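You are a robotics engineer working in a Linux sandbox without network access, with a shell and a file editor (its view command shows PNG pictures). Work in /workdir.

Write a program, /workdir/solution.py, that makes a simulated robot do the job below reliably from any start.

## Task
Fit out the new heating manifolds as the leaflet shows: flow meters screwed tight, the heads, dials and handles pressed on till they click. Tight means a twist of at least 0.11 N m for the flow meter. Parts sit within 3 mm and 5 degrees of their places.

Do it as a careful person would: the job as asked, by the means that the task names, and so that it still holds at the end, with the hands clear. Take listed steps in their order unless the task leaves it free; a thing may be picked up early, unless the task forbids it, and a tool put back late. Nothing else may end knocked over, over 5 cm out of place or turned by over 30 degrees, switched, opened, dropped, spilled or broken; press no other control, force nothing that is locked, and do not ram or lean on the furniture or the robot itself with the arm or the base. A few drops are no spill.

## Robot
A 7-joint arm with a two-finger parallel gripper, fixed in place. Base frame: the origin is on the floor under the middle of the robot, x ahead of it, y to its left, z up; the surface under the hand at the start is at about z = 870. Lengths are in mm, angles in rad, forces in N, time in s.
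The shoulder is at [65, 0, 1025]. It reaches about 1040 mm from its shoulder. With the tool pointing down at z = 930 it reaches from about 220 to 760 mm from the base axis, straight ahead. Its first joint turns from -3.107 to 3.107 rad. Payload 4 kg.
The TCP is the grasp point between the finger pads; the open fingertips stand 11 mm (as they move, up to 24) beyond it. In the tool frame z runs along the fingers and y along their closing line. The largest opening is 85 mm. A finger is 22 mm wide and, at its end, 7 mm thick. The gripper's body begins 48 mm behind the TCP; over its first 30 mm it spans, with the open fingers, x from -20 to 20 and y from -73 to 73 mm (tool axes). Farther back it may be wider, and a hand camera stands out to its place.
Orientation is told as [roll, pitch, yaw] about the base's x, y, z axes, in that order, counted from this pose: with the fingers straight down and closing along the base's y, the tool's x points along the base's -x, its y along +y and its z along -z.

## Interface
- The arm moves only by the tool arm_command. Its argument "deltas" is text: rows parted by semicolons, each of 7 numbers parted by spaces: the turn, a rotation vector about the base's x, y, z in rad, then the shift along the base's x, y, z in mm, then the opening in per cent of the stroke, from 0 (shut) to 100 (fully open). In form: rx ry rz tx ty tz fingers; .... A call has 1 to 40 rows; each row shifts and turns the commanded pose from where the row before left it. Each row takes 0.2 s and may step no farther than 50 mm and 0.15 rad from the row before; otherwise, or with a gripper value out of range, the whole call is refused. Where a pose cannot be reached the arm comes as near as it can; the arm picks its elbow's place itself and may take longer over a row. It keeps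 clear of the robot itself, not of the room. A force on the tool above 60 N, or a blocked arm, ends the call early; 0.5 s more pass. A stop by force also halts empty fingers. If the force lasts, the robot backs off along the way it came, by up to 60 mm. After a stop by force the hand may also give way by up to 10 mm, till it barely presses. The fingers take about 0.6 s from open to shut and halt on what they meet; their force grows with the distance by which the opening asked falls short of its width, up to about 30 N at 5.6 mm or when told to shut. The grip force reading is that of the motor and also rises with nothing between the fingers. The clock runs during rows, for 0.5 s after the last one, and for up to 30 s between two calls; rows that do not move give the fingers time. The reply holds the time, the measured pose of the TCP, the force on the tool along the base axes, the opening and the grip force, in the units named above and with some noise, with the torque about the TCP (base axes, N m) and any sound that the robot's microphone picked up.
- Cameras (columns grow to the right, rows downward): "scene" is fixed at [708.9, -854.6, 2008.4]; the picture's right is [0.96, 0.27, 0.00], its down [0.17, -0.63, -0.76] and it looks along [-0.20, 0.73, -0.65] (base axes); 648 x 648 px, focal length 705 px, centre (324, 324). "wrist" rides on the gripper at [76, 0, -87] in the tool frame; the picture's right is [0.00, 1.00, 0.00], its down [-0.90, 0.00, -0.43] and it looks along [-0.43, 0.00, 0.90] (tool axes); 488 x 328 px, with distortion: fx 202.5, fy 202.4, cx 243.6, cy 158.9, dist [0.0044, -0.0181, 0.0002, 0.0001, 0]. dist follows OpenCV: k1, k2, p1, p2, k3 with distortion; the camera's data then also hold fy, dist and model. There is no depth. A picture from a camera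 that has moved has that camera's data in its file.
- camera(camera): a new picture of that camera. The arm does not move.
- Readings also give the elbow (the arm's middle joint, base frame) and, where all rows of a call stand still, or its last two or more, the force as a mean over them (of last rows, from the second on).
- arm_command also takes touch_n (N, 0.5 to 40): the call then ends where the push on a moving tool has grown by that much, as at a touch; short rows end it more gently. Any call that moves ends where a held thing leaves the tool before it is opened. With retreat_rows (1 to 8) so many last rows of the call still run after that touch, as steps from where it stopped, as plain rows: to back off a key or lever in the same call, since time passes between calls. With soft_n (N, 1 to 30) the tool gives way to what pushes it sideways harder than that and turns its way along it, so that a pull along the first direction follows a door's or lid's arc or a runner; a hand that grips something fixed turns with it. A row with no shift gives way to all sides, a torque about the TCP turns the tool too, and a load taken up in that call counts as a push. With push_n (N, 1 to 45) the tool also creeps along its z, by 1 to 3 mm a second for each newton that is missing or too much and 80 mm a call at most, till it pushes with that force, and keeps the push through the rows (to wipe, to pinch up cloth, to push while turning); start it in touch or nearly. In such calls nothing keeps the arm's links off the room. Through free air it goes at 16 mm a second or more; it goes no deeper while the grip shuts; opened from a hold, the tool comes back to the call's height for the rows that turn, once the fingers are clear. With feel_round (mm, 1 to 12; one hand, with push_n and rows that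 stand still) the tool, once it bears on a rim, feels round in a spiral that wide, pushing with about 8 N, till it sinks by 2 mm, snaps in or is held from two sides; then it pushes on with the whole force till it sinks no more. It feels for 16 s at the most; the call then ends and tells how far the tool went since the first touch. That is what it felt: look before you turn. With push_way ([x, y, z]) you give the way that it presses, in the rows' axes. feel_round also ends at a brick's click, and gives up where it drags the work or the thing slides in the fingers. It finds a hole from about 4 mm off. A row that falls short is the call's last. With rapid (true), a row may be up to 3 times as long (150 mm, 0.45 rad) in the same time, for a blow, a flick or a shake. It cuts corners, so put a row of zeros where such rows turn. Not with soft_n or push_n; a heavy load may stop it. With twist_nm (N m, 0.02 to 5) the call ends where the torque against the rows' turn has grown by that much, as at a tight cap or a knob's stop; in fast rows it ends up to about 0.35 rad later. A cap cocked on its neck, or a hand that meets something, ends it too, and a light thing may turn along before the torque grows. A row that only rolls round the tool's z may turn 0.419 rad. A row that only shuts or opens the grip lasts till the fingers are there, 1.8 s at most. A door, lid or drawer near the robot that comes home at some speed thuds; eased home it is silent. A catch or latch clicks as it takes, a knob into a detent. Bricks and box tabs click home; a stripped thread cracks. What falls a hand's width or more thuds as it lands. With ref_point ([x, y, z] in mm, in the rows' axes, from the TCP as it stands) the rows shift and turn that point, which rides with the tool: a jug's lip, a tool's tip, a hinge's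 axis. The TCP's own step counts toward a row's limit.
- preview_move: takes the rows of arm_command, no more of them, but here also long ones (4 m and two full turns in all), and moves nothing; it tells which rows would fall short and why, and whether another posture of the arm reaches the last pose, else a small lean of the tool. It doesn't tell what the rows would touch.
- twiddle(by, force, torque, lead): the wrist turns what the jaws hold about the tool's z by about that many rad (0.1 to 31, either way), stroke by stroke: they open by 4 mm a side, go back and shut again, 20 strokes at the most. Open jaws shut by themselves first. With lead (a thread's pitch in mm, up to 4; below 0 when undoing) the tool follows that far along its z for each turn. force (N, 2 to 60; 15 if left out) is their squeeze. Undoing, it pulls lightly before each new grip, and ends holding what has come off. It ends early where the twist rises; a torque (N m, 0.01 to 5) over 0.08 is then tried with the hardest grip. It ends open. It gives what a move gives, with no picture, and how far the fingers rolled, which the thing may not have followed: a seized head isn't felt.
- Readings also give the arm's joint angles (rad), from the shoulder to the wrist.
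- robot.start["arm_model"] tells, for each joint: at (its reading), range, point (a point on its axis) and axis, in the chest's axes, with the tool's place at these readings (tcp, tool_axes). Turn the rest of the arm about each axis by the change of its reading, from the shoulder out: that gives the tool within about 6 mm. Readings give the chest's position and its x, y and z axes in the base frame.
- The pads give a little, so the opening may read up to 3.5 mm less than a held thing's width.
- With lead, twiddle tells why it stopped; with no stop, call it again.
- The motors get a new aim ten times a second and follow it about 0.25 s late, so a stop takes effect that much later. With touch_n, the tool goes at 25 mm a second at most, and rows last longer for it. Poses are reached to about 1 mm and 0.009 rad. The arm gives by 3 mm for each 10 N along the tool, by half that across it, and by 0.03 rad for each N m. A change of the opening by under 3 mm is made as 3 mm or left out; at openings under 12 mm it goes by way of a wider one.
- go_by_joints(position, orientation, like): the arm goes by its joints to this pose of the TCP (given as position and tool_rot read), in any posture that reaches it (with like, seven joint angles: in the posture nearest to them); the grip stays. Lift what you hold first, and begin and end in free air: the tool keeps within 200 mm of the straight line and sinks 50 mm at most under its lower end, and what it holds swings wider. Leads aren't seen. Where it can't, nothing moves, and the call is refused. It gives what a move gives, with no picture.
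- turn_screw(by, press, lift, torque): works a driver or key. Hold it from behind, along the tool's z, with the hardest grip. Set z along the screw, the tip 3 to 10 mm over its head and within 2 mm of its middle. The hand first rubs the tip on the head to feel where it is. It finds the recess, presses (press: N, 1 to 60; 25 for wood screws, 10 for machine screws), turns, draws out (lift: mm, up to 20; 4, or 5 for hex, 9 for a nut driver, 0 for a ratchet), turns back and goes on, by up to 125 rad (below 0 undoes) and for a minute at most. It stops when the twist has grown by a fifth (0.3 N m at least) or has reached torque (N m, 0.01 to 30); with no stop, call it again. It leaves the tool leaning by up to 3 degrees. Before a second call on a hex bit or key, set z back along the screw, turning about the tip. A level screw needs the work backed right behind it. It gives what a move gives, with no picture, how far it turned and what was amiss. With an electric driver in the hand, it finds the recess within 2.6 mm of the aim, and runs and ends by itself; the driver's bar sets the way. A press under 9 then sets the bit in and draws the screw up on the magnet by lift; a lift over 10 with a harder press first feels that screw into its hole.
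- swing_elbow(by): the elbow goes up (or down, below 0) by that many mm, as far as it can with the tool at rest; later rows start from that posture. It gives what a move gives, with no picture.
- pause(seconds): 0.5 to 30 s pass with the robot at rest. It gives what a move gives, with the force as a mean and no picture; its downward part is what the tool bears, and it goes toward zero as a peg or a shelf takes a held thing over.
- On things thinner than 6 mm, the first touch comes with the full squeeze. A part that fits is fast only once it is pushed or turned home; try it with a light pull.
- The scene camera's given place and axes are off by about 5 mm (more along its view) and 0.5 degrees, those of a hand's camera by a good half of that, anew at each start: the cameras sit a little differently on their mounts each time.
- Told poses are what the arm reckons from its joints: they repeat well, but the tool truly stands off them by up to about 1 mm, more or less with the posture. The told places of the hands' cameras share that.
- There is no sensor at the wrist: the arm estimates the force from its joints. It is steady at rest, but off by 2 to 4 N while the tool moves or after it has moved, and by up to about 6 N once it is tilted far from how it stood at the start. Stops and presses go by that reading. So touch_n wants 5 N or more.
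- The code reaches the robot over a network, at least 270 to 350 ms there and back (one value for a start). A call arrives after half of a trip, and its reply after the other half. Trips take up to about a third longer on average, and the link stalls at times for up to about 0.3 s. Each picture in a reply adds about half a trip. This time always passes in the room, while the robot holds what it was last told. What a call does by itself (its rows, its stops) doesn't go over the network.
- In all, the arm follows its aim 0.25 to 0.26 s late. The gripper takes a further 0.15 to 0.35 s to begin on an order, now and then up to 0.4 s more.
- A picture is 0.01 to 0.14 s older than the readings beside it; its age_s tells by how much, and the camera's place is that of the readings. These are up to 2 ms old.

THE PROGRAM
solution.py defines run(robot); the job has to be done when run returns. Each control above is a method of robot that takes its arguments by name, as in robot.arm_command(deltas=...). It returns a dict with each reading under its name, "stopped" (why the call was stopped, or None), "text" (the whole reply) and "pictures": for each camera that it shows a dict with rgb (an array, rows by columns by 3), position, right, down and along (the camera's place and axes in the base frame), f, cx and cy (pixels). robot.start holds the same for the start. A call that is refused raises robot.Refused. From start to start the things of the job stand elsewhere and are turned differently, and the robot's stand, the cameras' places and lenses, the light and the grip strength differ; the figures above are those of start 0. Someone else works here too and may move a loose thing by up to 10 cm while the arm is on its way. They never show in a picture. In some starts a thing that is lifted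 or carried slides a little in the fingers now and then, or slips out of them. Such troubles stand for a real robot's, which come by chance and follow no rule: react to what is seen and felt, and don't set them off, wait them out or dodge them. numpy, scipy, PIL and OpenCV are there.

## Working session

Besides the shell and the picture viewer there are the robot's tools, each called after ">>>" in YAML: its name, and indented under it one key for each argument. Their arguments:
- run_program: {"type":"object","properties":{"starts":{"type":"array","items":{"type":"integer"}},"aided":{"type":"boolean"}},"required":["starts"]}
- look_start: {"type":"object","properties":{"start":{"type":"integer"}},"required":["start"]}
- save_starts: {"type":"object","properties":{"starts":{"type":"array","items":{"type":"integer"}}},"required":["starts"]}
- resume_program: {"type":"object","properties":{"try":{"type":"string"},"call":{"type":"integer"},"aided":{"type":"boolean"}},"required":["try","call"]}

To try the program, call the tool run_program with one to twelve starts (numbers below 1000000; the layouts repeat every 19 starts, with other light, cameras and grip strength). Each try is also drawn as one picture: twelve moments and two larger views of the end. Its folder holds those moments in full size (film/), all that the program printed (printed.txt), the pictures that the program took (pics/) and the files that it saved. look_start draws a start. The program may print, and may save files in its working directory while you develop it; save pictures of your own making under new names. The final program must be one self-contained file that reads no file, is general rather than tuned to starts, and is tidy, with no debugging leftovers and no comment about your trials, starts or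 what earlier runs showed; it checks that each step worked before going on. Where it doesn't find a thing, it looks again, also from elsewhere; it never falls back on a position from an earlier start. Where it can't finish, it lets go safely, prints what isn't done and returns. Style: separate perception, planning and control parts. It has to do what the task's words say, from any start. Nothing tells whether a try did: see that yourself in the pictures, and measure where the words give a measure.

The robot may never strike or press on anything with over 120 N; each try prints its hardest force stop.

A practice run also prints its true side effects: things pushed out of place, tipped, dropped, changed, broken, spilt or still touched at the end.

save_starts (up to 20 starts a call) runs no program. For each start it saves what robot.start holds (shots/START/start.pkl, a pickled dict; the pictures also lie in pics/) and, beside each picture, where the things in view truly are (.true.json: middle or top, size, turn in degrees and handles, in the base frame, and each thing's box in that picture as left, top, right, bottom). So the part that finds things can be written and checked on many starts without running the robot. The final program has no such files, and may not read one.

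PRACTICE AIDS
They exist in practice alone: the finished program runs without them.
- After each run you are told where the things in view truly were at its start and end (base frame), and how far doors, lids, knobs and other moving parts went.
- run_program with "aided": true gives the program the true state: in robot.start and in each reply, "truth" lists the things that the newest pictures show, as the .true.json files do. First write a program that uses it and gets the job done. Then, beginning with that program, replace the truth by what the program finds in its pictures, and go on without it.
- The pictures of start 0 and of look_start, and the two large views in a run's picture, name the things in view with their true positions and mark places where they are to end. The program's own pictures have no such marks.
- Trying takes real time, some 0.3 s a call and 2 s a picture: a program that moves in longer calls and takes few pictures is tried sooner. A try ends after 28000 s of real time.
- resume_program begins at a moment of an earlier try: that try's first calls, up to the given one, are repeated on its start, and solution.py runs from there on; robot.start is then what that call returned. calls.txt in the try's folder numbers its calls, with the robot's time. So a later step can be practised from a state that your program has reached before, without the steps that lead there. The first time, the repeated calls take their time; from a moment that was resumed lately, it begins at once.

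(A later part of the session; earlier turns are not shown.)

```bash
cd /workdir && ls dev dev/src runs && wc -l dev/src/*.py dev/collect.py
```

```text
dev:
a.png
b.png
base.py
build.py
c5.npy
cal1.py
col.py
collect.py
leaf0.png
mont.py
o1.py
o2.py
o3.py
o4.py
sc0.png
sc12.png
sc16.png
sc4.png
sc8.png
sol.py
src
t1.py
v.py

dev/src:
a_geometry.py
b_models.py
c_view.py
d_site.py
g_motion.py
j_arm.py

runs:
002_start1
003_start1
004_start1
005_start1
006_start10
007_start1
008_start1
009_start0
  223 dev/src/a_geometry.py
  103 dev/src/b_models.py
  114 dev/src/c_view.py
   55 dev/src/d_site.py
  194 dev/src/g_motion.py
   88 dev/src/j_arm.py
   37 dev/collect.py
  814 total
```

```bash
cd /workdir && cat dev/src/a_geometry.py dev/src/b_models.py dev/src/c_view.py dev/src/d_site.py
```

```text
"""Fits out a pair of heating manifolds in the order of their leaflet.

Valve inserts and then heads go on the return bar, flow meters on the flow bar,
and last come the dials and the handles, red for flow and blue for return.
A part that does not lie ready for a grip from above is first stood up on the
bench or in the drilled block. Lengths are in mm, angles in rad, forces in N.

Parts of the program: geometry, models, perception, planning, control, the job.
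"""
import itertools
from dataclasses import dataclass, field
from functools import cached_property, lru_cache

import cv2
import numpy as np
from scipy import ndimage
from scipy.optimize import least_squares
from scipy.spatial.transform import Rotation

# =============================================================================
# Geometry
# =============================================================================

X, Y, Z = np.eye(3)


def norm(v):
    return np.linalg.norm(v, axis=-1)


def unit(v):
    return v / np.maximum(norm(v), 1e-9)[..., None]


def wrap(angle):
    return (angle + np.pi) % (2 * np.pi) - np.pi


def circle(count):
    return np.arange(count) * 2 * np.pi / count


def heading(angle):
    """Level unit vectors at these angles from the x axis."""
    return np.stack([np.cos(angle), np.sin(angle), np.zeros_like(angle)], -1)


def pose(position=(0, 0, 0), rotation=np.eye(3)):
    """A 4 x 4 pose, or a stack of them."""
    position = np.asarray(position, float)
    shape = np.broadcast_shapes(position.shape[:-1], rotation.shape[:-2])
    result = np.zeros(shape + (4, 4))
    result[..., :3, :3], result[..., :3, 3], result[..., 3, 3] = rotation, position, 1
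    return result


def rotation_by(vector):
    vector = np.asarray(vector, float)
    return Rotation.from_rotvec(vector.reshape(-1, 3)).as_matrix().reshape(vector.shape + (3,))


def turn(axis, angle):
    """The pose that turns about an axis through the origin."""
    return pose(rotation=rotation_by(np.multiply.outer(angle, axis)))


def frame(z_axis, x_hint):
    """The rotation with this z axis and its x axis nearest to the hint."""
    z_axis = unit(np.asarray(z_axis, float))
    y_axis = unit(np.cross(z_axis, x_hint))
    return np.stack(np.broadcast_arrays(np.cross(y_axis, z_axis), y_axis, z_axis), -1)


def inverse(T):
    back = np.swapaxes(T[..., :3, :3], -1, -2)
    return pose(-(back @ T[..., :3, 3:])[..., 0], back)


def apply(T, points):
    """Points (n x 3, or a single one) moved by a pose or by each pose of a stack."""
    points = np.asarray(points, float)
    if points.ndim == 1:
        return T[..., :3, :3] @ points + T[..., :3, 3]
    return points @ np.swapaxes(T[..., :3, :3], -1, -2) + T[..., None, :3, 3]


def shifted(T, offset):
    return pose(T[..., :3, 3] + offset, T[..., :3, :3])


def nudged(T, step, pivot=(0, 0, 0)):
    """A pose shifted by step[:3] and turned by step[3:] about its own point `pivot`."""
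    rotation = rotation_by(step[..., 3:]) @ T[..., :3, :3]
    return pose(apply(T, pivot) + step[..., :3] - rotation @ np.asarray(pivot, float), rotation)


def turn_between(a, b):
    """The rotation vector, in base axes, that takes pose a to pose b."""
    change = b[..., :3, :3] @ np.swapaxes(a[..., :3, :3], -1, -2)
    return Rotation.from_matrix(change.reshape(-1, 3, 3)).as_rotvec().reshape(change.shape[:-1])


def angle_between(a, b):
    return np.arccos(np.clip(np.sum(unit(a) * unit(b), -1), -1, 1))


@dataclass(frozen=True, eq=False)
class Solid:
    """A box, or a cylinder along its own z axis."""
    pose: np.ndarray
    half: np.ndarray
    round: bool = False
    colour: str = ''

    def moved(self, T):
        return Solid(T @ self.pose, self.half, self.round, self.colour)

    def local(self, points):
        return (points - self.pose[:3, 3]) @ self.pose[:3, :3]

    def distance(self, points):
        """Signed distance of points from the surface."""
        p = np.abs(self.local(points))
        if self.round:
            gaps = [np.hypot(p[..., 0], p[..., 1]) - self.half[0], p[..., 2] - self.half[2]]
        else:
            gaps = [p[..., i] - self.half[i] for i in range(3)]
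        outside = np.sqrt(sum(np.maximum(gap, 0) ** 2 for gap in gaps))
        return outside + np.minimum(np.maximum.reduce(gaps), 0)

    def hides(self, eye, points, slack=0.5):
        """Whether the solid, shrunk by the slack, lies between the eye and each point."""
        half = np.maximum(self.half - slack, 0.1)
        start = self.local(eye)
        ray = self.local(points) - start + 1e-9
        low, high = (-half - start) / ray, (half - start) / ray
        enter, leave = np.minimum(low, high), np.maximum(low, high)
        enter, leave = np.maximum(enter.max(-1), 0), np.minimum(leave.min(-1), 1)
        if not self.round:
            return enter < leave
        flat = ray[..., :2]
        nearest = np.clip(-(flat @ start[:2]) / np.sum(flat ** 2, -1), enter, leave)
        return (enter < leave) & (norm(start[:2] + flat * nearest[..., None]) < half[0])

    def outline(self):
        """Points whose convex hull is the solid."""
        if self.round:
            rim = heading(circle(24)) * self.half[0]
            points = np.vstack([rim - Z * self.half[2], rim + Z * self.half[2]])
        else:
            points = np.array(list(itertools.product((-1, 1), repeat=3))) * self.half
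        return apply(self.pose, points)

    def skin(self, spacing):
        """Points all over the surface, edges included."""
        def steps(half):
            return np.linspace(-half, half, int(np.ceil(2 * half / spacing)) + 1)

        if self.round:
            radius, length = self.half[0], self.half[2]
            rim = heading(circle(max(8, int(2 * np.pi * radius / spacing)))) * radius
            disc = np.array([[x, y, 0] for x in steps(radius) for y in steps(radius)] + [[0, 0, 0]])
            disc = disc[norm(disc) < radius - 1]
            points = np.vstack([rim + Z * z for z in steps(length)]
                               + [disc + Z * length, disc - Z * length])
        else:
            points = np.array(list(itertools.product(*map(steps, self.half))))
            points = points[np.isclose(np.abs(points), self.half).any(1)]
        return apply(self.pose, points)


def box(x, y, z, colour=''):
    """A box between the limits given for each axis."""
    limits = np.array([x, y, z], float)
    return Solid(pose(limits.mean(1)), np.abs(limits[:, 1] - limits[:, 0]) / 2, False, colour)


def rod(start, end, diameter, colour=''):
    start, end = np.array(start, float), np.array(end, float)
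    axes = frame(end - start, Y if abs(unit(end - start)[0]) > 0.9 else X)
    half = np.array([diameter, diameter, norm(end - start)]) / 2
    return Solid(pose((start + end) / 2, axes), half, True, colour)


def post(diameter, bottom, top, colour='', at=(0, 0)):
    return rod((*at, bottom), (*at, top), diameter, colour)


def moved(solids, T):
    return [solid.moved(T) for solid in solids]


def clearance(solids, points, reach=60.0):
    """Distance of each point from the nearest solid, up to `reach`."""
    flat = points.reshape(-1, 3)
    result = np.full(len(flat), reach)
    if len(flat):
        low, high = flat.min(0) - reach, flat.max(0) + reach
        x, y, z = flat.T.copy()
        for solid in solids:
            centre, span = solid.pose[:3, 3], np.abs(solid.pose[:3, :3]) @ solid.half
            if np.any(centre + span < low) or np.any(centre - span > high):
                continue
            near = np.flatnonzero((z < centre[2] + span[2] + reach)
                                  & (np.abs(x - centre[0]) < span[0] + reach)
                                  & (np.abs(y - centre[1]) < span[1] + reach))
            result[near] = np.minimum(result[near], solid.distance(flat[near]))
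    return result.reshape(points.shape[:-1])


def hidden(solids, eye, points, slack=0.5):
    """Which points cannot be seen from the eye."""
    result = np.zeros(points.shape[:-1], bool)
    if points.size:
        flat = points.reshape(-1, 3)
        middle = flat.mean(0)
        spread = norm(flat - middle).max()
        sight = np.linspace(middle, eye, 24)
        slop = spread + norm(eye - middle) / 46
        for solid in solids:
            if solid.distance(sight).min() < slop:
                result |= solid.hides(eye, points, slack)
    return result


# =============================================================================
# Models
# =============================================================================

# --- The manifolds. Their frame lies on the bench midway between the dial
# --- pockets; x points from the flow bar to the return bar, y to the ball valves.

BAR = 42.0
FLOW_PORTS = [np.array([-BAR, -58.0 - 50 * i, 76.0]) for i in range(4)]
RETURN_PORTS = [np.array([BAR, -83.0 - 50 * i, 74.0]) for i in range(4)]
POCKETS = {'red': np.array([-BAR, 0.0, 76.0]), 'blue': np.array([BAR, 0.0, 76.0])}
SPINDLES = {'red': np.array([-BAR, 65.0, 76.0]), 'blue': np.array([BAR, 65.0, 76.0])}
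PLATE = box((-86, 86), (-305, 106), (0, 12), 'dark')


def manifold_solids():
    solids = [PLATE, box((-62, 62), (-42, -17), (12, 22)), box((-62, 62), (-265, -240), (12, 22))]
    for x in (-BAR, BAR):
        solids += [box((x - 16, x + 16), (-271, 26), (22, 54), 'steel'),
                   rod((x, -285, 38), (x, -271, 38), 31, 'brass'),
                   rod((x, 26, 38), (x, 41, 38), 35, 'brass'),
                   rod((x, 41, 38), (x, 89, 38), 30, 'brass'),
                   rod((x, 89, 38), (x, 103, 38), 35, 'brass'),
                   post(18, 54, 76, 'brass', (x, 0)),
                   post(20, 50, 66, 'brass', (x, 65)),
                   box((x - 3, x + 3), (60, 70), (66, 76), 'steel')]
    for x, y, top in FLOW_PORTS + RETURN_PORTS:
        solids += [post(28, 54, top, 'brass', (x, y)),
                   rod((x - 41, y, 38), (x - 25, y, 38), 21, 'brass'),
                   rod((x - 25, y, 38), (x - 16, y, 38), 26, 'brass')]
    return solids + [post(34, 54, 62, 'steel', port[:2]) for port in RETURN_PORTS]


MANIFOLD = manifold_solids()

# --- The drilled block. Its frame lies on the bench under the first row of holes.

BLOCK = box((-83, 83), (-22, 156), (0, 26), 'wood')
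WIDE_HOLES = [np.array([x, y, 26.0]) for y in (0, 60) for x in (-69, -23, 23, 69)]
NARROW_HOLES = [np.array([x, 130, 26.0]) for x in (-45, 45)]
WIDE_BORE, NARROW_BORE = 16.6, 8.6

# --- The bench. Its frame lies on the front edge, with x across the top.

BENCH_LEVEL = 870.0
KNOB_LINE = 374.0

# --- The hand, in the tool frame.

STROKE = 85.0
PAD_WIDTH, PAD_LENGTH = 22.0, 37.5
CAMERA_MOUNT = pose((76.7, 0.1, -87.2), frame((-0.4314, 0, 0.9022), Y))


def fingertip(opening):
    """How far the fingertips stand beyond the TCP at this opening."""
    return np.sqrt(57.5 ** 2 - (opening / 2 - 5.7) ** 2) - 33.0


def link(a, b, width, depth):
    """A bar of the finger linkage between two joints given as (y, z)."""
    a, b = np.array([0, *a], float), np.array([0, *b], float)
    half = np.array([depth, width, norm(b - a) + 0.7 * width]) / 2
    return Solid(pose((a + b) / 2, frame(b - a, X)), half)


def finger_solids(opening):
    """Pads first, then what carries them."""
    face, tip = opening / 2, fingertip(opening)
    knuckle = (62.0, -70 - 0.22 * opening)
    pad = [box((-11, 11), (face, face + 7.5), (tip - PAD_LENGTH, tip)),
           box((-7.5, 7.5), (face + 7.5, face + 13), (tip - PAD_LENGTH, tip - 6))]
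    linkage = [box((-14, 14), (face + 1, face + 15), (tip - 51, tip - PAD_LENGTH)),
               link((face + 8, tip - 46), (face + 25.7, tip - 52), 13, 28),
               link((face + 25.7, tip - 51), knuckle, 14, 28),
               link((13, -77.5), (face + 7.5, tip - 45), 12, 39)]
    other = turn(Z, np.pi)
    return pad + moved(pad, other), linkage + moved(linkage, other)


HAND_BODY = [box((-16, 16), (-19, 19), (-70, -50)),
             box((-20, 20), (-62, 62), (-100, -66)),
             post(77, -250, -103),
             box((-57, -33), (-18, 18), (-123, -85)),
             Solid(CAMERA_MOUNT @ pose((0, 0, -12)), np.array([16.0, 14, 13])),
             link((0, 0), (0, 38), 12, 10).moved(pose((34, 0, -124), frame((0.91, 0, 0.42), Y))),
             box((30, 79), (-52, 52), (-177, -146))]


def hand_solids(opening):
    pads, linkage = finger_solids(opening)
    return pads + linkage + HAND_BODY


@lru_cache(maxsize=None)
def hand_points(opening, coarse=False):
    """Points on the hand, for an opening in whole mm."""
    pads, linkage = finger_solids(opening)
    spacings = (12, 25, 30) if coarse else (4, 7.5, 14)
    return np.vstack([solid.skin(spacing) for solids, spacing
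                      in zip((pads, linkage, HAND_BODY), spacings) for solid in solids])


# =============================================================================
# Perception: pictures
# =============================================================================

def ramp(value, low, high):
    return np.clip((value - low) / (high - low), 0, 1)


class View:
    """A picture with its camera. `opening` is given for the hand's camera."""

    def __init__(self, picture, opening=None, correction=np.eye(4)):
        self.rgb = np.asarray(picture['rgb'])
        axes = np.array([picture['right'], picture['down'], picture['along']], float).T
        self.told = pose(picture['position'], Rotation.from_matrix(axes).as_matrix())
        self.focal = np.array([picture['f'], picture.get('fy', picture['f'])])
        self.centre = np.array([picture['cx'], picture['cy']])
        self.distortion = np.array(picture.get('dist', np.zeros(5)), float)
        self.opening = opening
        self.correct(correction)

    def correct(self, correction):
        """Allow for the way in which the camera really sits on its mount."""
        self.pose = self.told @ correction
        self.eye = self.pose[:3, 3]
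        self.tool = self.told @ inverse(CAMERA_MOUNT)
        self.__dict__.pop('open_sight', None)

    def bend(self, flat):
        k1, k2, p1, p2, k3 = self.distortion
        x, y = flat[..., 0], flat[..., 1]
        r = np.minimum(x * x + y * y, 2.5)
        gain = 1 + r * (k1 + r * (k2 + r * k3))
        return np.stack([x * gain + 2 * p1 * x * y + p2 * (r + 2 * x * x),
                         y * gain + p1 * (r + 2 * y * y) + 2 * p2 * x * y], -1)

    def project(self, points, camera=None):
        camera = self.pose if camera is None else camera
        local = (points - camera[:3, 3]) @ camera[:3, :3]
        flat = local[..., :2] / np.maximum(local[..., 2:], 1.0)
        return self.bend(np.clip(flat, -4, 4)) * self.focal + self.centre

    def rays(self, pixels):
        seen = (np.asarray(pixels, float) - self.centre) / self.focal
        flat = seen.copy()
        for _ in range(5):
            flat += seen - self.bend(flat)
        return unit(np.concatenate([flat, np.ones_like(flat[..., :1])], -1) @ self.pose[:3, :3].T)

    def on_level(self, pixels, level):
        rays = self.rays(pixels)
        return self.eye + rays * ((level - self.eye[2]) / np.minimum(rays[..., 2:], -1e-3))

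    def scale(self, points):
        """Pixels per mm at these points."""
        return self.focal[0] / np.maximum((points - self.eye) @ self.pose[:3, 2], 1.0)

    @staticmethod
    def read(image, pixels):
        """Interpolated values of an image; zero outside of it."""
        flat = pixels.reshape(-1, 2).astype(np.float32)
        padded = np.pad(flat, ((0, -len(flat) % 512 if len(flat) else 512), (0, 0)))
        values = cv2.remap(image, padded.reshape(-1, 512, 2), None, cv2.INTER_LINEAR)
        values = values.reshape((-1,) + image.shape[2:])[:len(flat)]
        return values.reshape(pixels.shape[:-1] + image.shape[2:])

    def paint(self, solids, grow=0):
        """A mask of the pixels that these solids cover."""
        mask = np.zeros(self.rgb.shape[:2], np.uint8)
        for solid in solids:
            points = solid.outline()
            if np.all((points - self.eye) @ self.pose[:3, 2] > 5):
                hull = cv2.convexHull(np.round(self.project(points) * 8).astype(np.int32))
                cv2.fillConvexPoly(mask, hull, 1, shift=3)
        if grow:
            mask = cv2.dilate(mask, np.ones((2 * grow + 1,) * 2, np.uint8))
        return mask > 0

    @cached_property
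    def open_sight(self):
        """One where the hand leaves the view free."""
        sight = np.zeros(self.rgb.shape[:2], np.float32)
        sight[2:-2, 2:-2] = 1
        if self.opening is not None:
            pads, linkage = finger_solids(self.opening)
            sight[self.paint(moved(pads + linkage + HAND_BODY[:2], self.tool), 3)] = 0
        return sight

    @cached_property
    def smooth(self):
        return cv2.GaussianBlur(self.rgb.astype(np.float32), (0, 0), 0.6)

    @cached_property
    def tints(self):
        """Redness, yellowness and brightness as log ratios, counted from those of the wood."""
        red, green, blue = np.log(self.smooth + 4).transpose(2, 0, 1)
        tints = np.stack([red - green, green - blue, red])
        wood = (np.abs(tints[0] - 0.28) < 0.2) & (np.abs(tints[1] - 0.38) < 0.22) & (red > 4)
        usual = np.median(tints[:, wood], 1) if wood.mean() > 0.03 else np.array([0.2, 0.3, 4.9])
        return tints - usual.astype(np.float32)[:, None, None]

    @cached_property
    def colours(self):
        """For each material, how much each pixel looks like it (0 to 1)."""
        red, yellow, light = self.tints
        return {'red': ramp(red - 0.5 * yellow, 0.3, 0.65),
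                'blue': ramp(-red - yellow, 0.8, 1.15),
                'white': ramp(-yellow - 0.5 * red, 0.08, 0.2) * ramp(-red - yellow, 0.85, 0.6)
                * ramp(light, -1.2, -0.7) * ramp(red, 0.2, 0.05),
                'brass': ramp(yellow, 0.12, 0.4) * ramp(red - 0.5 * yellow, 0.45, 0.2),
                'dark': ramp(light, -0.5, -1.0) * ramp(yellow, 0.0, -0.15),
                'wood': ramp(np.abs(yellow), 0.2, 0.1) * ramp(np.abs(red), 0.18, 0.1)}


# =============================================================================
# Perception: the manifolds, the block and the bench
# =============================================================================

def manifold_landmarks():
    """Layers of (colour, height, spots): each spot is (x, y, weight) in the manifold frame."""
    brass = [(x, y, 1) for x, y, _ in FLOW_PORTS + RETURN_PORTS]
    brass += [(x, y - 25, -0.5) for x, y, _ in FLOW_PORTS + RETURN_PORTS]
    valves = [(x, y, 1) for x in (-BAR, BAR) for y in (35, 55, 75, 95, -278)]
    valves += [(x - 30, y, 0.7) for x, y, _ in FLOW_PORTS]
    valves += [(x, y, -0.7) for x in (-90, 0, 90) for y in (35, 65, 95)]
    valves += [(x, y, -0.7) for x in (-BAR, BAR) for y in (-30, 125, -305)]
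    plate = [(x, y, 0.3) for x in (-75, 0, 75) for y in range(-290, 100, 25)]
    plate += [(x, y, -0.3) for x in (-110, 115) for y in range(-290, 100, 25)]
    plate += [(x, y, -0.3) for x in range(-75, 76, 25) for y in (-325, 125)]
    return [('brass', 70, brass), ('brass', 42, valves), ('dark', 12, plate)]


def search_layers(views, layers, middle, span, yaws, cell):
    """Slides a flat pattern over the bench. Returns (score, pose) for each yaw, best first."""
    offsets = np.arange(-span, span + 1, cell)
    grid = np.stack(np.meshgrid(offsets + middle[0], offsets + middle[1]), -1)
    maps = []
    for colour, height, _ in layers:
        points = np.dstack([grid, np.full(grid.shape[:2], BENCH_LEVEL + height)])
        total, count = 0, 0.3
        for view in views:
            pixels = view.project(points)
            sight = view.read(view.open_sight, pixels)
            total, count = total + sight * view.read(view.colours[colour], pixels), count + sight
        maps.append(cv2.GaussianBlur((total / count).astype(np.float32), (0, 0), 1.3))
    results = []
    for yaw in yaws:
        score = np.zeros_like(maps[0])
        spin = turn(Z, yaw)[:2, :2]
        for image, (_, _, spots) in zip(maps, layers):
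            for x, y, weight in spots:
                shift = np.c_[np.eye(2), -np.round(spin @ (x, y) / cell)]
                score += weight * cv2.warpAffine(image, shift, image.shape, flags=cv2.INTER_NEAREST)
        best = np.unravel_index(score.argmax(), score.shape)
        results.append((score[best], pose((*grid[best], BENCH_LEVEL)) @ turn(Z, yaw)))
    return sorted(results, key=lambda result: -result[0])


def spot_manifold(views):
    """Rough poses of the manifolds anywhere within reach, the likeliest first."""
    found = search_layers(views, manifold_landmarks(), (100, 0), 900, circle(90), 6)
    kept = []
    for score, T in found:
        if all(norm(T[:3, 3] - other[:3, 3]) > 60 or T[:3, 0] @ other[:3, 0] < 0.9
               for _, other in kept):
            kept.append((score, T))
    return kept[:4]
```

```bash
cd /workdir && cat dev/src/g_motion.py dev/src/j_arm.py dev/collect.py dev/build.py
```

```text
# =============================================================================
# Planning: postures, routes and points of view
# =============================================================================

class Kinematics:
    """The arm's geometry, as told at the start."""

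    SWIVELS = np.array([0, 0.2, -0.2, 0.45, -0.45, 0.75, -0.75])

    def __init__(self, start):
        model = start['arm_model']
        chest = pose(start['chest position'], np.array(start['chest axes']).T)
        self.at = np.array(model['at'])
        self.points = apply(chest, model['point'])
        self.axes = unit(np.array(model['axis']) @ chest[:3, :3].T)
        tool_axes = Rotation.from_matrix(np.array(model['tool_axes']).T).as_matrix()
        self.tool = chest @ pose(model['tcp'], tool_axes)
        self.low, self.high = np.array(model['range']).T + [[0.07], [-0.07]]
        self.low[3], self.low[5] = 0.2, 0.2
        self.shoulder = np.array([*self.points[0, :2], self.points[1, 2]])
        chain = np.vstack([self.points[[1, 3, 5]], self.tool[:3, 3]])
        self.upper, self.fore, self.hand = norm(np.diff(chain, axis=0))
        self.column = post(130, 600, self.shoulder[2] + 70, at=self.shoulder[:2])

    def forward(self, joints):
        """The tool's pose, and a point on each joint's axis with that axis."""
        T = np.eye(4)
        points, axes = [], []
        for i, (point, axis) in enumerate(zip(self.points, self.axes)):
            spin = rotation_by(np.multiply.outer(joints[..., i] - self.at[i], axis))
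            T = T @ pose(point - spin @ point, spin)
            points.append(apply(T, point))
            axes.append(T[..., :3, :3] @ axis)
        return T @ self.tool, np.stack(points, -2), np.stack(axes, -2)

    def guesses(self, tools):
        """Nearly right postures for each pose, one for each swivel of the elbow."""
        tools = tools[..., None, :, :]
        reach = tools[..., :3, 3] - self.hand * tools[..., :3, 2] - self.shoulder
        length, along = norm(reach)[..., None], unit(reach)
        above = unit(Z - along * along[..., 2:])
        cosine = np.clip((self.upper ** 2 + length ** 2 - self.fore ** 2)
                         / (2 * self.upper * length), -1, 1)
        swivel = self.SWIVELS[:, None]
        upper = cosine * along + np.sqrt(1 - cosine ** 2) * (
            np.cos(swivel) * above + np.sin(swivel) * np.cross(along, above))
        sign = np.where(np.sum(upper[..., :2] * along[..., :2], -1) < 0, -1, 1)
        q1 = np.arctan2(sign * upper[..., 1], sign * upper[..., 0])
        q2 = sign * np.arccos(np.clip(upper[..., 2], -1, 1))
        axes = (turn(Z, q1) @ turn(Y, q2))[..., :3, :3]
        fore = np.einsum('...ji,...j->...i', axes, unit(reach - self.upper * upper))
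        q3, q4 = -np.arctan2(fore[..., 1], fore[..., 0]), np.arccos(np.clip(fore[..., 2], -1, 1))
        axes = axes @ (turn(Z, -q3) @ turn(Y, q4))[..., :3, :3]
        rest = np.swapaxes(axes, -1, -2) @ tools[..., :3, :3] * (-1, -1, 1)
        return np.stack([q1, q2, q3, q4, -np.arctan2(rest[..., 1, 2], rest[..., 0, 2]),
                         np.arccos(np.clip(rest[..., 2, 2], -1, 1)),
                         -np.arctan2(rest[..., 2, 1], -rest[..., 2, 0])], -1)

    def strain(self, joints):
        """How awkward a posture is; infinite beyond the limits."""
        room = np.minimum(joints - self.low, self.high - joints)
        cost = np.sum(np.maximum(0.3 - room, 0), -1) * 3
        cost = cost + 0.6 * np.abs(joints[..., 2]) + 0.15 * np.abs(joints[..., 4])
        return np.where((room.min(-1) < 0) | (np.abs(joints[..., 2]) > 1.5), np.inf, cost)

    def ease(self, tools):
        """The least strain with which each pose is reached."""
        return self.strain(self.guesses(tools)).min(-1)

    def solve(self, tools, joints):
        """Exact postures near the given ones; not a number where there is none."""
        joints = joints.copy()
        weights = np.array([1, 1, 0.3, 1, 1, 1, 1])
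        for _ in range(12):
            now, points, axes = self.forward(joints)
            error = np.concatenate([(tools - now)[..., :3, 3] / 300, turn_between(now, tools)], -1)
            if np.abs(error).max() < 2e-4:
                break
            swings = np.cross(axes, now[..., None, :3, 3] - points) / 300
            jacobian = np.concatenate([swings, axes], -1) * weights[:, None]
            square = np.swapaxes(jacobian, -1, -2) @ jacobian + 2e-4 * np.eye(6)
            step = (jacobian @ np.linalg.solve(square, error[..., None]))[..., 0] * weights
            joints += np.clip(step, -0.3, 0.3)
        return np.where(np.abs(error).max(-1, keepdims=True) < 1e-3, joints, np.nan)

    def follow(self, tools, near=None):
        """Postures with one swivel for a short run of poses, or None."""
        options = self.guesses(tools)
        cost = self.strain(options).max(0) + 2 * np.abs(np.diff(options, axis=0)).sum(0).max(-1)
        if near is not None:
            cost = cost + 0.1 * np.abs(options[0] - near).max(-1)
        for choice in np.argsort(cost)[:3]:
            if np.isfinite(cost[choice]):
                joints = self.solve(tools, options[:, choice])
                if np.all(np.isfinite(self.strain(joints))) \
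                        and np.abs(joints - joints[0]).max() < 1.5:
                    return joints
        return None

    def limbs(self, joints):
        """Centres of balls of about 55 mm radius that cover the arm."""
        tool, points, _ = self.forward(joints)
        elbow, wrist = points[..., 3, :], points[..., 5, :]
        runs = [np.linspace(points[..., 1, :], elbow, 6)[2:], np.linspace(elbow, wrist, 7)[1:],
                [apply(tool, (0, 0, -260))]]
        return np.moveaxis(np.concatenate(runs), 0, -2)


class Router:
    """Finds ways through the free air above the work."""

    MARGIN = 18.0

    def __init__(self, kinematics, site):
        self.kinematics, self.site = kinematics, site
        self.random = np.random.default_rng(0)

    def room(self, joints, points):
        """Clearance of the arm, and of these points that ride with the tool."""
        tool = self.kinematics.forward(joints)[0]
        limbs = clearance(self.site.furniture(), self.kinematics.limbs(joints), 120.0) - 55
        return np.minimum(self.headroom(tool, points), limbs.min(-1))

    def headroom(self, tools, points):
        solids = self.site.skyline() + [self.kinematics.column]
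        return clearance(solids, apply(tools, points), 30.0).min(-1)

    def route(self, start, goal, points):
        """Postures between which the joints may turn evenly, or None."""
        ends = self.room(np.array([start, goal]), points)

        def free(a, b):
            path = np.linspace(a, b, int(np.abs(b - a).max() / 0.05) + 2)
            slack = np.minimum(ends[0] - 3 + 60 * np.abs(path - start).max(1),
                               ends[1] - 3 + 60 * np.abs(path - goal).max(1))
            return np.all(self.room(path, points) >= np.minimum(self.MARGIN, slack))

        if free(start, goal):
            return [goal]
        count = 240
        spread = np.outer(np.linspace(0.1, 1, count), (0.3, 0.6, 0.3, 0.7, 0.8, 0.7, 1))
        vias = start + np.outer(self.random.uniform(0, 1, count), goal - start)
        vias += spread * self.random.normal(size=(count, 7))
        vias = np.clip(vias, self.kinematics.low, self.kinematics.high)
        vias = vias[self.room(vias, points) > self.MARGIN + 5]
        places = self.kinematics.forward(np.vstack([start, goal, vias]))[0][:, :3, 3]
        cost = norm(vias - start) + norm(vias - goal)
        cost += (norm(places[2:] - places[0]) + norm(places[2:] - places[1])) / 150
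        cost += np.maximum(-apply(inverse(self.site.bench), places[2:])[:, 0], 0) / 30
        firsts, lasts = [], []
        for via in vias[np.argsort(cost)[:60]]:
            there, onward = free(start, via), free(via, goal)
            if there and onward:
                return [via, goal]
            firsts += [via] * bool(there)
            lasts += [via] * bool(onward)
        for first, last in itertools.product(firsts[:8], lasts[:8]):
            if free(first, last):
                return [first, last, goal]
        return None

    def outlooks(self, target, distance, joints, points, side=Z, upward=None, blockers=()):
        """Postures from which the hand's camera sees the target, the best first.

        `side` is where the camera had best stand as seen from the target, and
        `upward` the way in which the top of the picture had best point.
        """
        sides = np.vstack([Z] + [Z * np.cos(lean) + heading(circle(12)) * np.sin(lean)
                                 for lean in (0.22, 0.45, 0.7, 0.95)])
        around = target + np.vstack([heading(circle(6)) * 12, Z * 5])
        shut = np.array([hidden(blockers, target + distance * s, around).mean() for s in sides])
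        cameras, costs = [], []
        for further, aim in itertools.product((1, 1.25, 1.6), (0, 0.25, 0.5, -0.3)):
            base = pose(target + sides * distance * further, frame(-sides, X + 0.01 * Y))
            cameras.append(base[:, None] @ turn(Z, circle(16)) @ turn(X, -aim))
            cost = 2.5 * angle_between(sides, side) + 6 * shut + 3 * (further - 1)
            costs.append(np.repeat(cost + 0.5 * abs(aim - 0.15), 16))
        cameras, cost = np.reshape(cameras, (-1, 4, 4)), np.concatenate(costs)
        if upward is not None:
            cost += angle_between(-cameras[:, :3, 1], upward)
        tools = cameras @ inverse(CAMERA_MOUNT)
        options = self.kinematics.guesses(tools)
        efforts = 0.5 * self.kinematics.strain(options) + 0.25 * np.abs(options - joints).max(-1)
        cost += efforts.min(1)
        order = np.argsort(cost)[:np.isfinite(cost).sum()]
        for batch in np.array_split(order, len(order) // 40 + 1):
            batch = batch[self.headroom(tools[batch], points) > self.MARGIN]
            for index in batch:
                posture = self.kinematics.solve(tools[index], options[index, efforts[index].argmin()])
                if np.isfinite(self.kinematics.strain(posture) + posture.sum()) \
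                        and self.room(posture, points) > self.MARGIN:
                    yield posture


# =============================================================================
# Control: the arm
# =============================================================================

class Trouble(Exception):
    """A step did not work out; the job may go on in another way."""


FINGERS_DOWN = np.diag([-1.0, 1.0, -1.0])


class Arm:
    """The robot's controls, with its latest readings."""

    def __init__(self, robot):
        self.robot = robot
        self.reading = robot.start
        self.asked = STROKE
        self.correction = np.eye(4)

    @property
    def tool(self):
        axes = Rotation.from_euler('xyz', self.reading['tool_rot']).as_matrix() @ FINGERS_DOWN
        return pose(self.reading['position'], axes)

    @property
    def joints(self):
        return np.array(self.reading['joint angles'], float)

    @property
    def opening(self):
        return float(np.clip(self.reading['grip_width'], 0, STROKE))

    @property
    def force(self):
        return np.array(self.reading.get('mean force', self.reading['ft_force']), float)

    @property
    def stopped(self):
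        return self.reading['stopped']

    @property
    def heard(self):
        return str(self.reading.get('heard') or '')

    def send(self, control, **arguments):
        try:
            self.reading = getattr(self.robot, control)(**arguments)
        except self.robot.Refused as refusal:
            raise Trouble(f'{control} was refused: {refusal}') from refusal

    def rows(self, steps, **options):
        """Runs rows of (turn, shift) with the opening last asked."""
        text = ';'.join(' '.join(f'{value:.5f}' for value in (*step, self.asked / STROKE * 100))
                        for step in steps)
        self.send('arm_command', deltas=text, **options)

    def glide(self, goal, step=30.0, rest=0, **options):
        """Takes the tool straight to a pose."""
        change = np.r_[turn_between(self.tool, goal), (goal - self.tool)[:3, 3]]
        count = np.ceil(max(norm(change[:3]) / 0.1, norm(change[3:]) / step, 1))
        count = int(min(count, 40 - rest))
        self.rows([change / count] * count + [np.zeros(6)] * rest, **options)

    def shift(self, offset, step=30.0, rest=0, **options):
        self.glide(shifted(self.tool, offset), step, rest, **options)

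    def hold(self, count, **options):
        self.rows([np.zeros(6)] * count, **options)

    def set_opening(self, opening):
        self.asked = float(np.clip(opening, 0, STROKE))
        self.hold(2)

    def swing(self, tool, joints):
        """Takes the arm by its joints to a posture, in which the tool has this pose."""
        angles = Rotation.from_matrix(tool[:3, :3] @ FINGERS_DOWN).as_euler('xyz')
        self.send('go_by_joints', position=tool[:3, 3].tolist(), orientation=angles.tolist(),
                  like=joints.tolist())

    def look(self):
        picture = self.robot.camera(camera='wrist')['pictures']['wrist']
        return View(picture, self.opening, self.correction)

    def look_from_afar(self):
        return View(self.robot.camera(camera='scene')['pictures']['scene'])
import pickle
class Site:
    def furniture(self):
        return moved([box((0, 900), (-2000, 2000), (-60, 0)), box((KNOB_LINE - 25, 900), (-2000, 2000), (0, 900))], self.bench)
    def skyline(self):
        return self.furniture() + moved([box((-30, 900), (-2000, 2000), (0, 70))], self.bench) + moved([box((-90, 90), (-310, 110), (0, 90))], self.manifold)
class Rec:
    def __init__(s, robot):
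        s.r = robot; s.start = robot.start; s.Refused = robot.Refused; s.log = [('start', {}, robot.start)]
    def __getattr__(s, name):
        def f(**kw):
            try: r = getattr(s.r, name)(**kw)
            except s.Refused as e:
                s.log.append((name, kw, 'refused ' + str(e))); raise
            s.log.append((name, kw, r)); return r
        return f
def run(robot):
    robot = Rec(robot)
    arm = Arm(robot); kin = Kinematics(robot.start); site = Site()
    found = spot_manifold([View(robot.start['pictures']['scene'])])
    site.manifold = [T for _, T in found if T[:3, 0] @ unit(T[:3, 3] - kin.shoulder) > 0][0]
    site.bench = site.manifold @ pose((-130, 0, 0))
    router = Router(kin, site); pts = hand_points(85, True); M = site.manifold
    plan = [((0, -100, 40), 300, Z, X), ((0, -170, 60), 190, Z, -Y), ((0, -110, 60), 200, Z + 0.6 * X, Y), ((0, 20, 50), 190, Z, X), ((0, 210, 20), 210, Z + 0.5 * X, -Y), ((0, 230, 20), 220, Z, Y),
            ((40, 450, 0), 290, Z, Y), ((130, 270, 0), 290, Z, Y), ((130, 60, 0), 290, Z, -Y), ((130, -150, 0), 290, Z, -Y), ((40, -360, 0), 290, Z, -Y), ((40, -560, 0), 290, Z, -Y)]
    for target, d, side, up in plan:
        for q in router.outlooks(apply(M, target), d, arm.joints, pts, M[:3, :3] @ side, M[:3, :3] @ up):
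            route = router.route(arm.joints, q, pts)
            if route: break
        for goal in route:
            start = arm.joints; n = int(np.abs(goal - start).max() / 1.2) + 1
            for w in np.linspace(start, goal, n + 1)[1:]:
                try: arm.swing(kin.forward(w)[0], w)
                except Trouble as e: print(e, start, w)
                if np.abs(arm.joints - w).max() > 0.25 or arm.stopped: print('off', w.round(2), arm.joints, arm.stopped)
        arm.look()
    pickle.dump(robot.log, open('log.pkl', 'wb'))
import glob,sys
def source(upto='z'):
    return ''.join(open(f).read() for f in sorted(glob.glob('/workdir/dev/src/*.py')) if f.split('/')[-1][0]<=upto)
if __name__=='__main__':
    s=source()
    open('/workdir/dev/sol.py','w').write(s)
    for extra in sys.argv[1:]: s+='\n\n'+open(extra).read()
    open('/workdir/solution.py','w').write(s)
```

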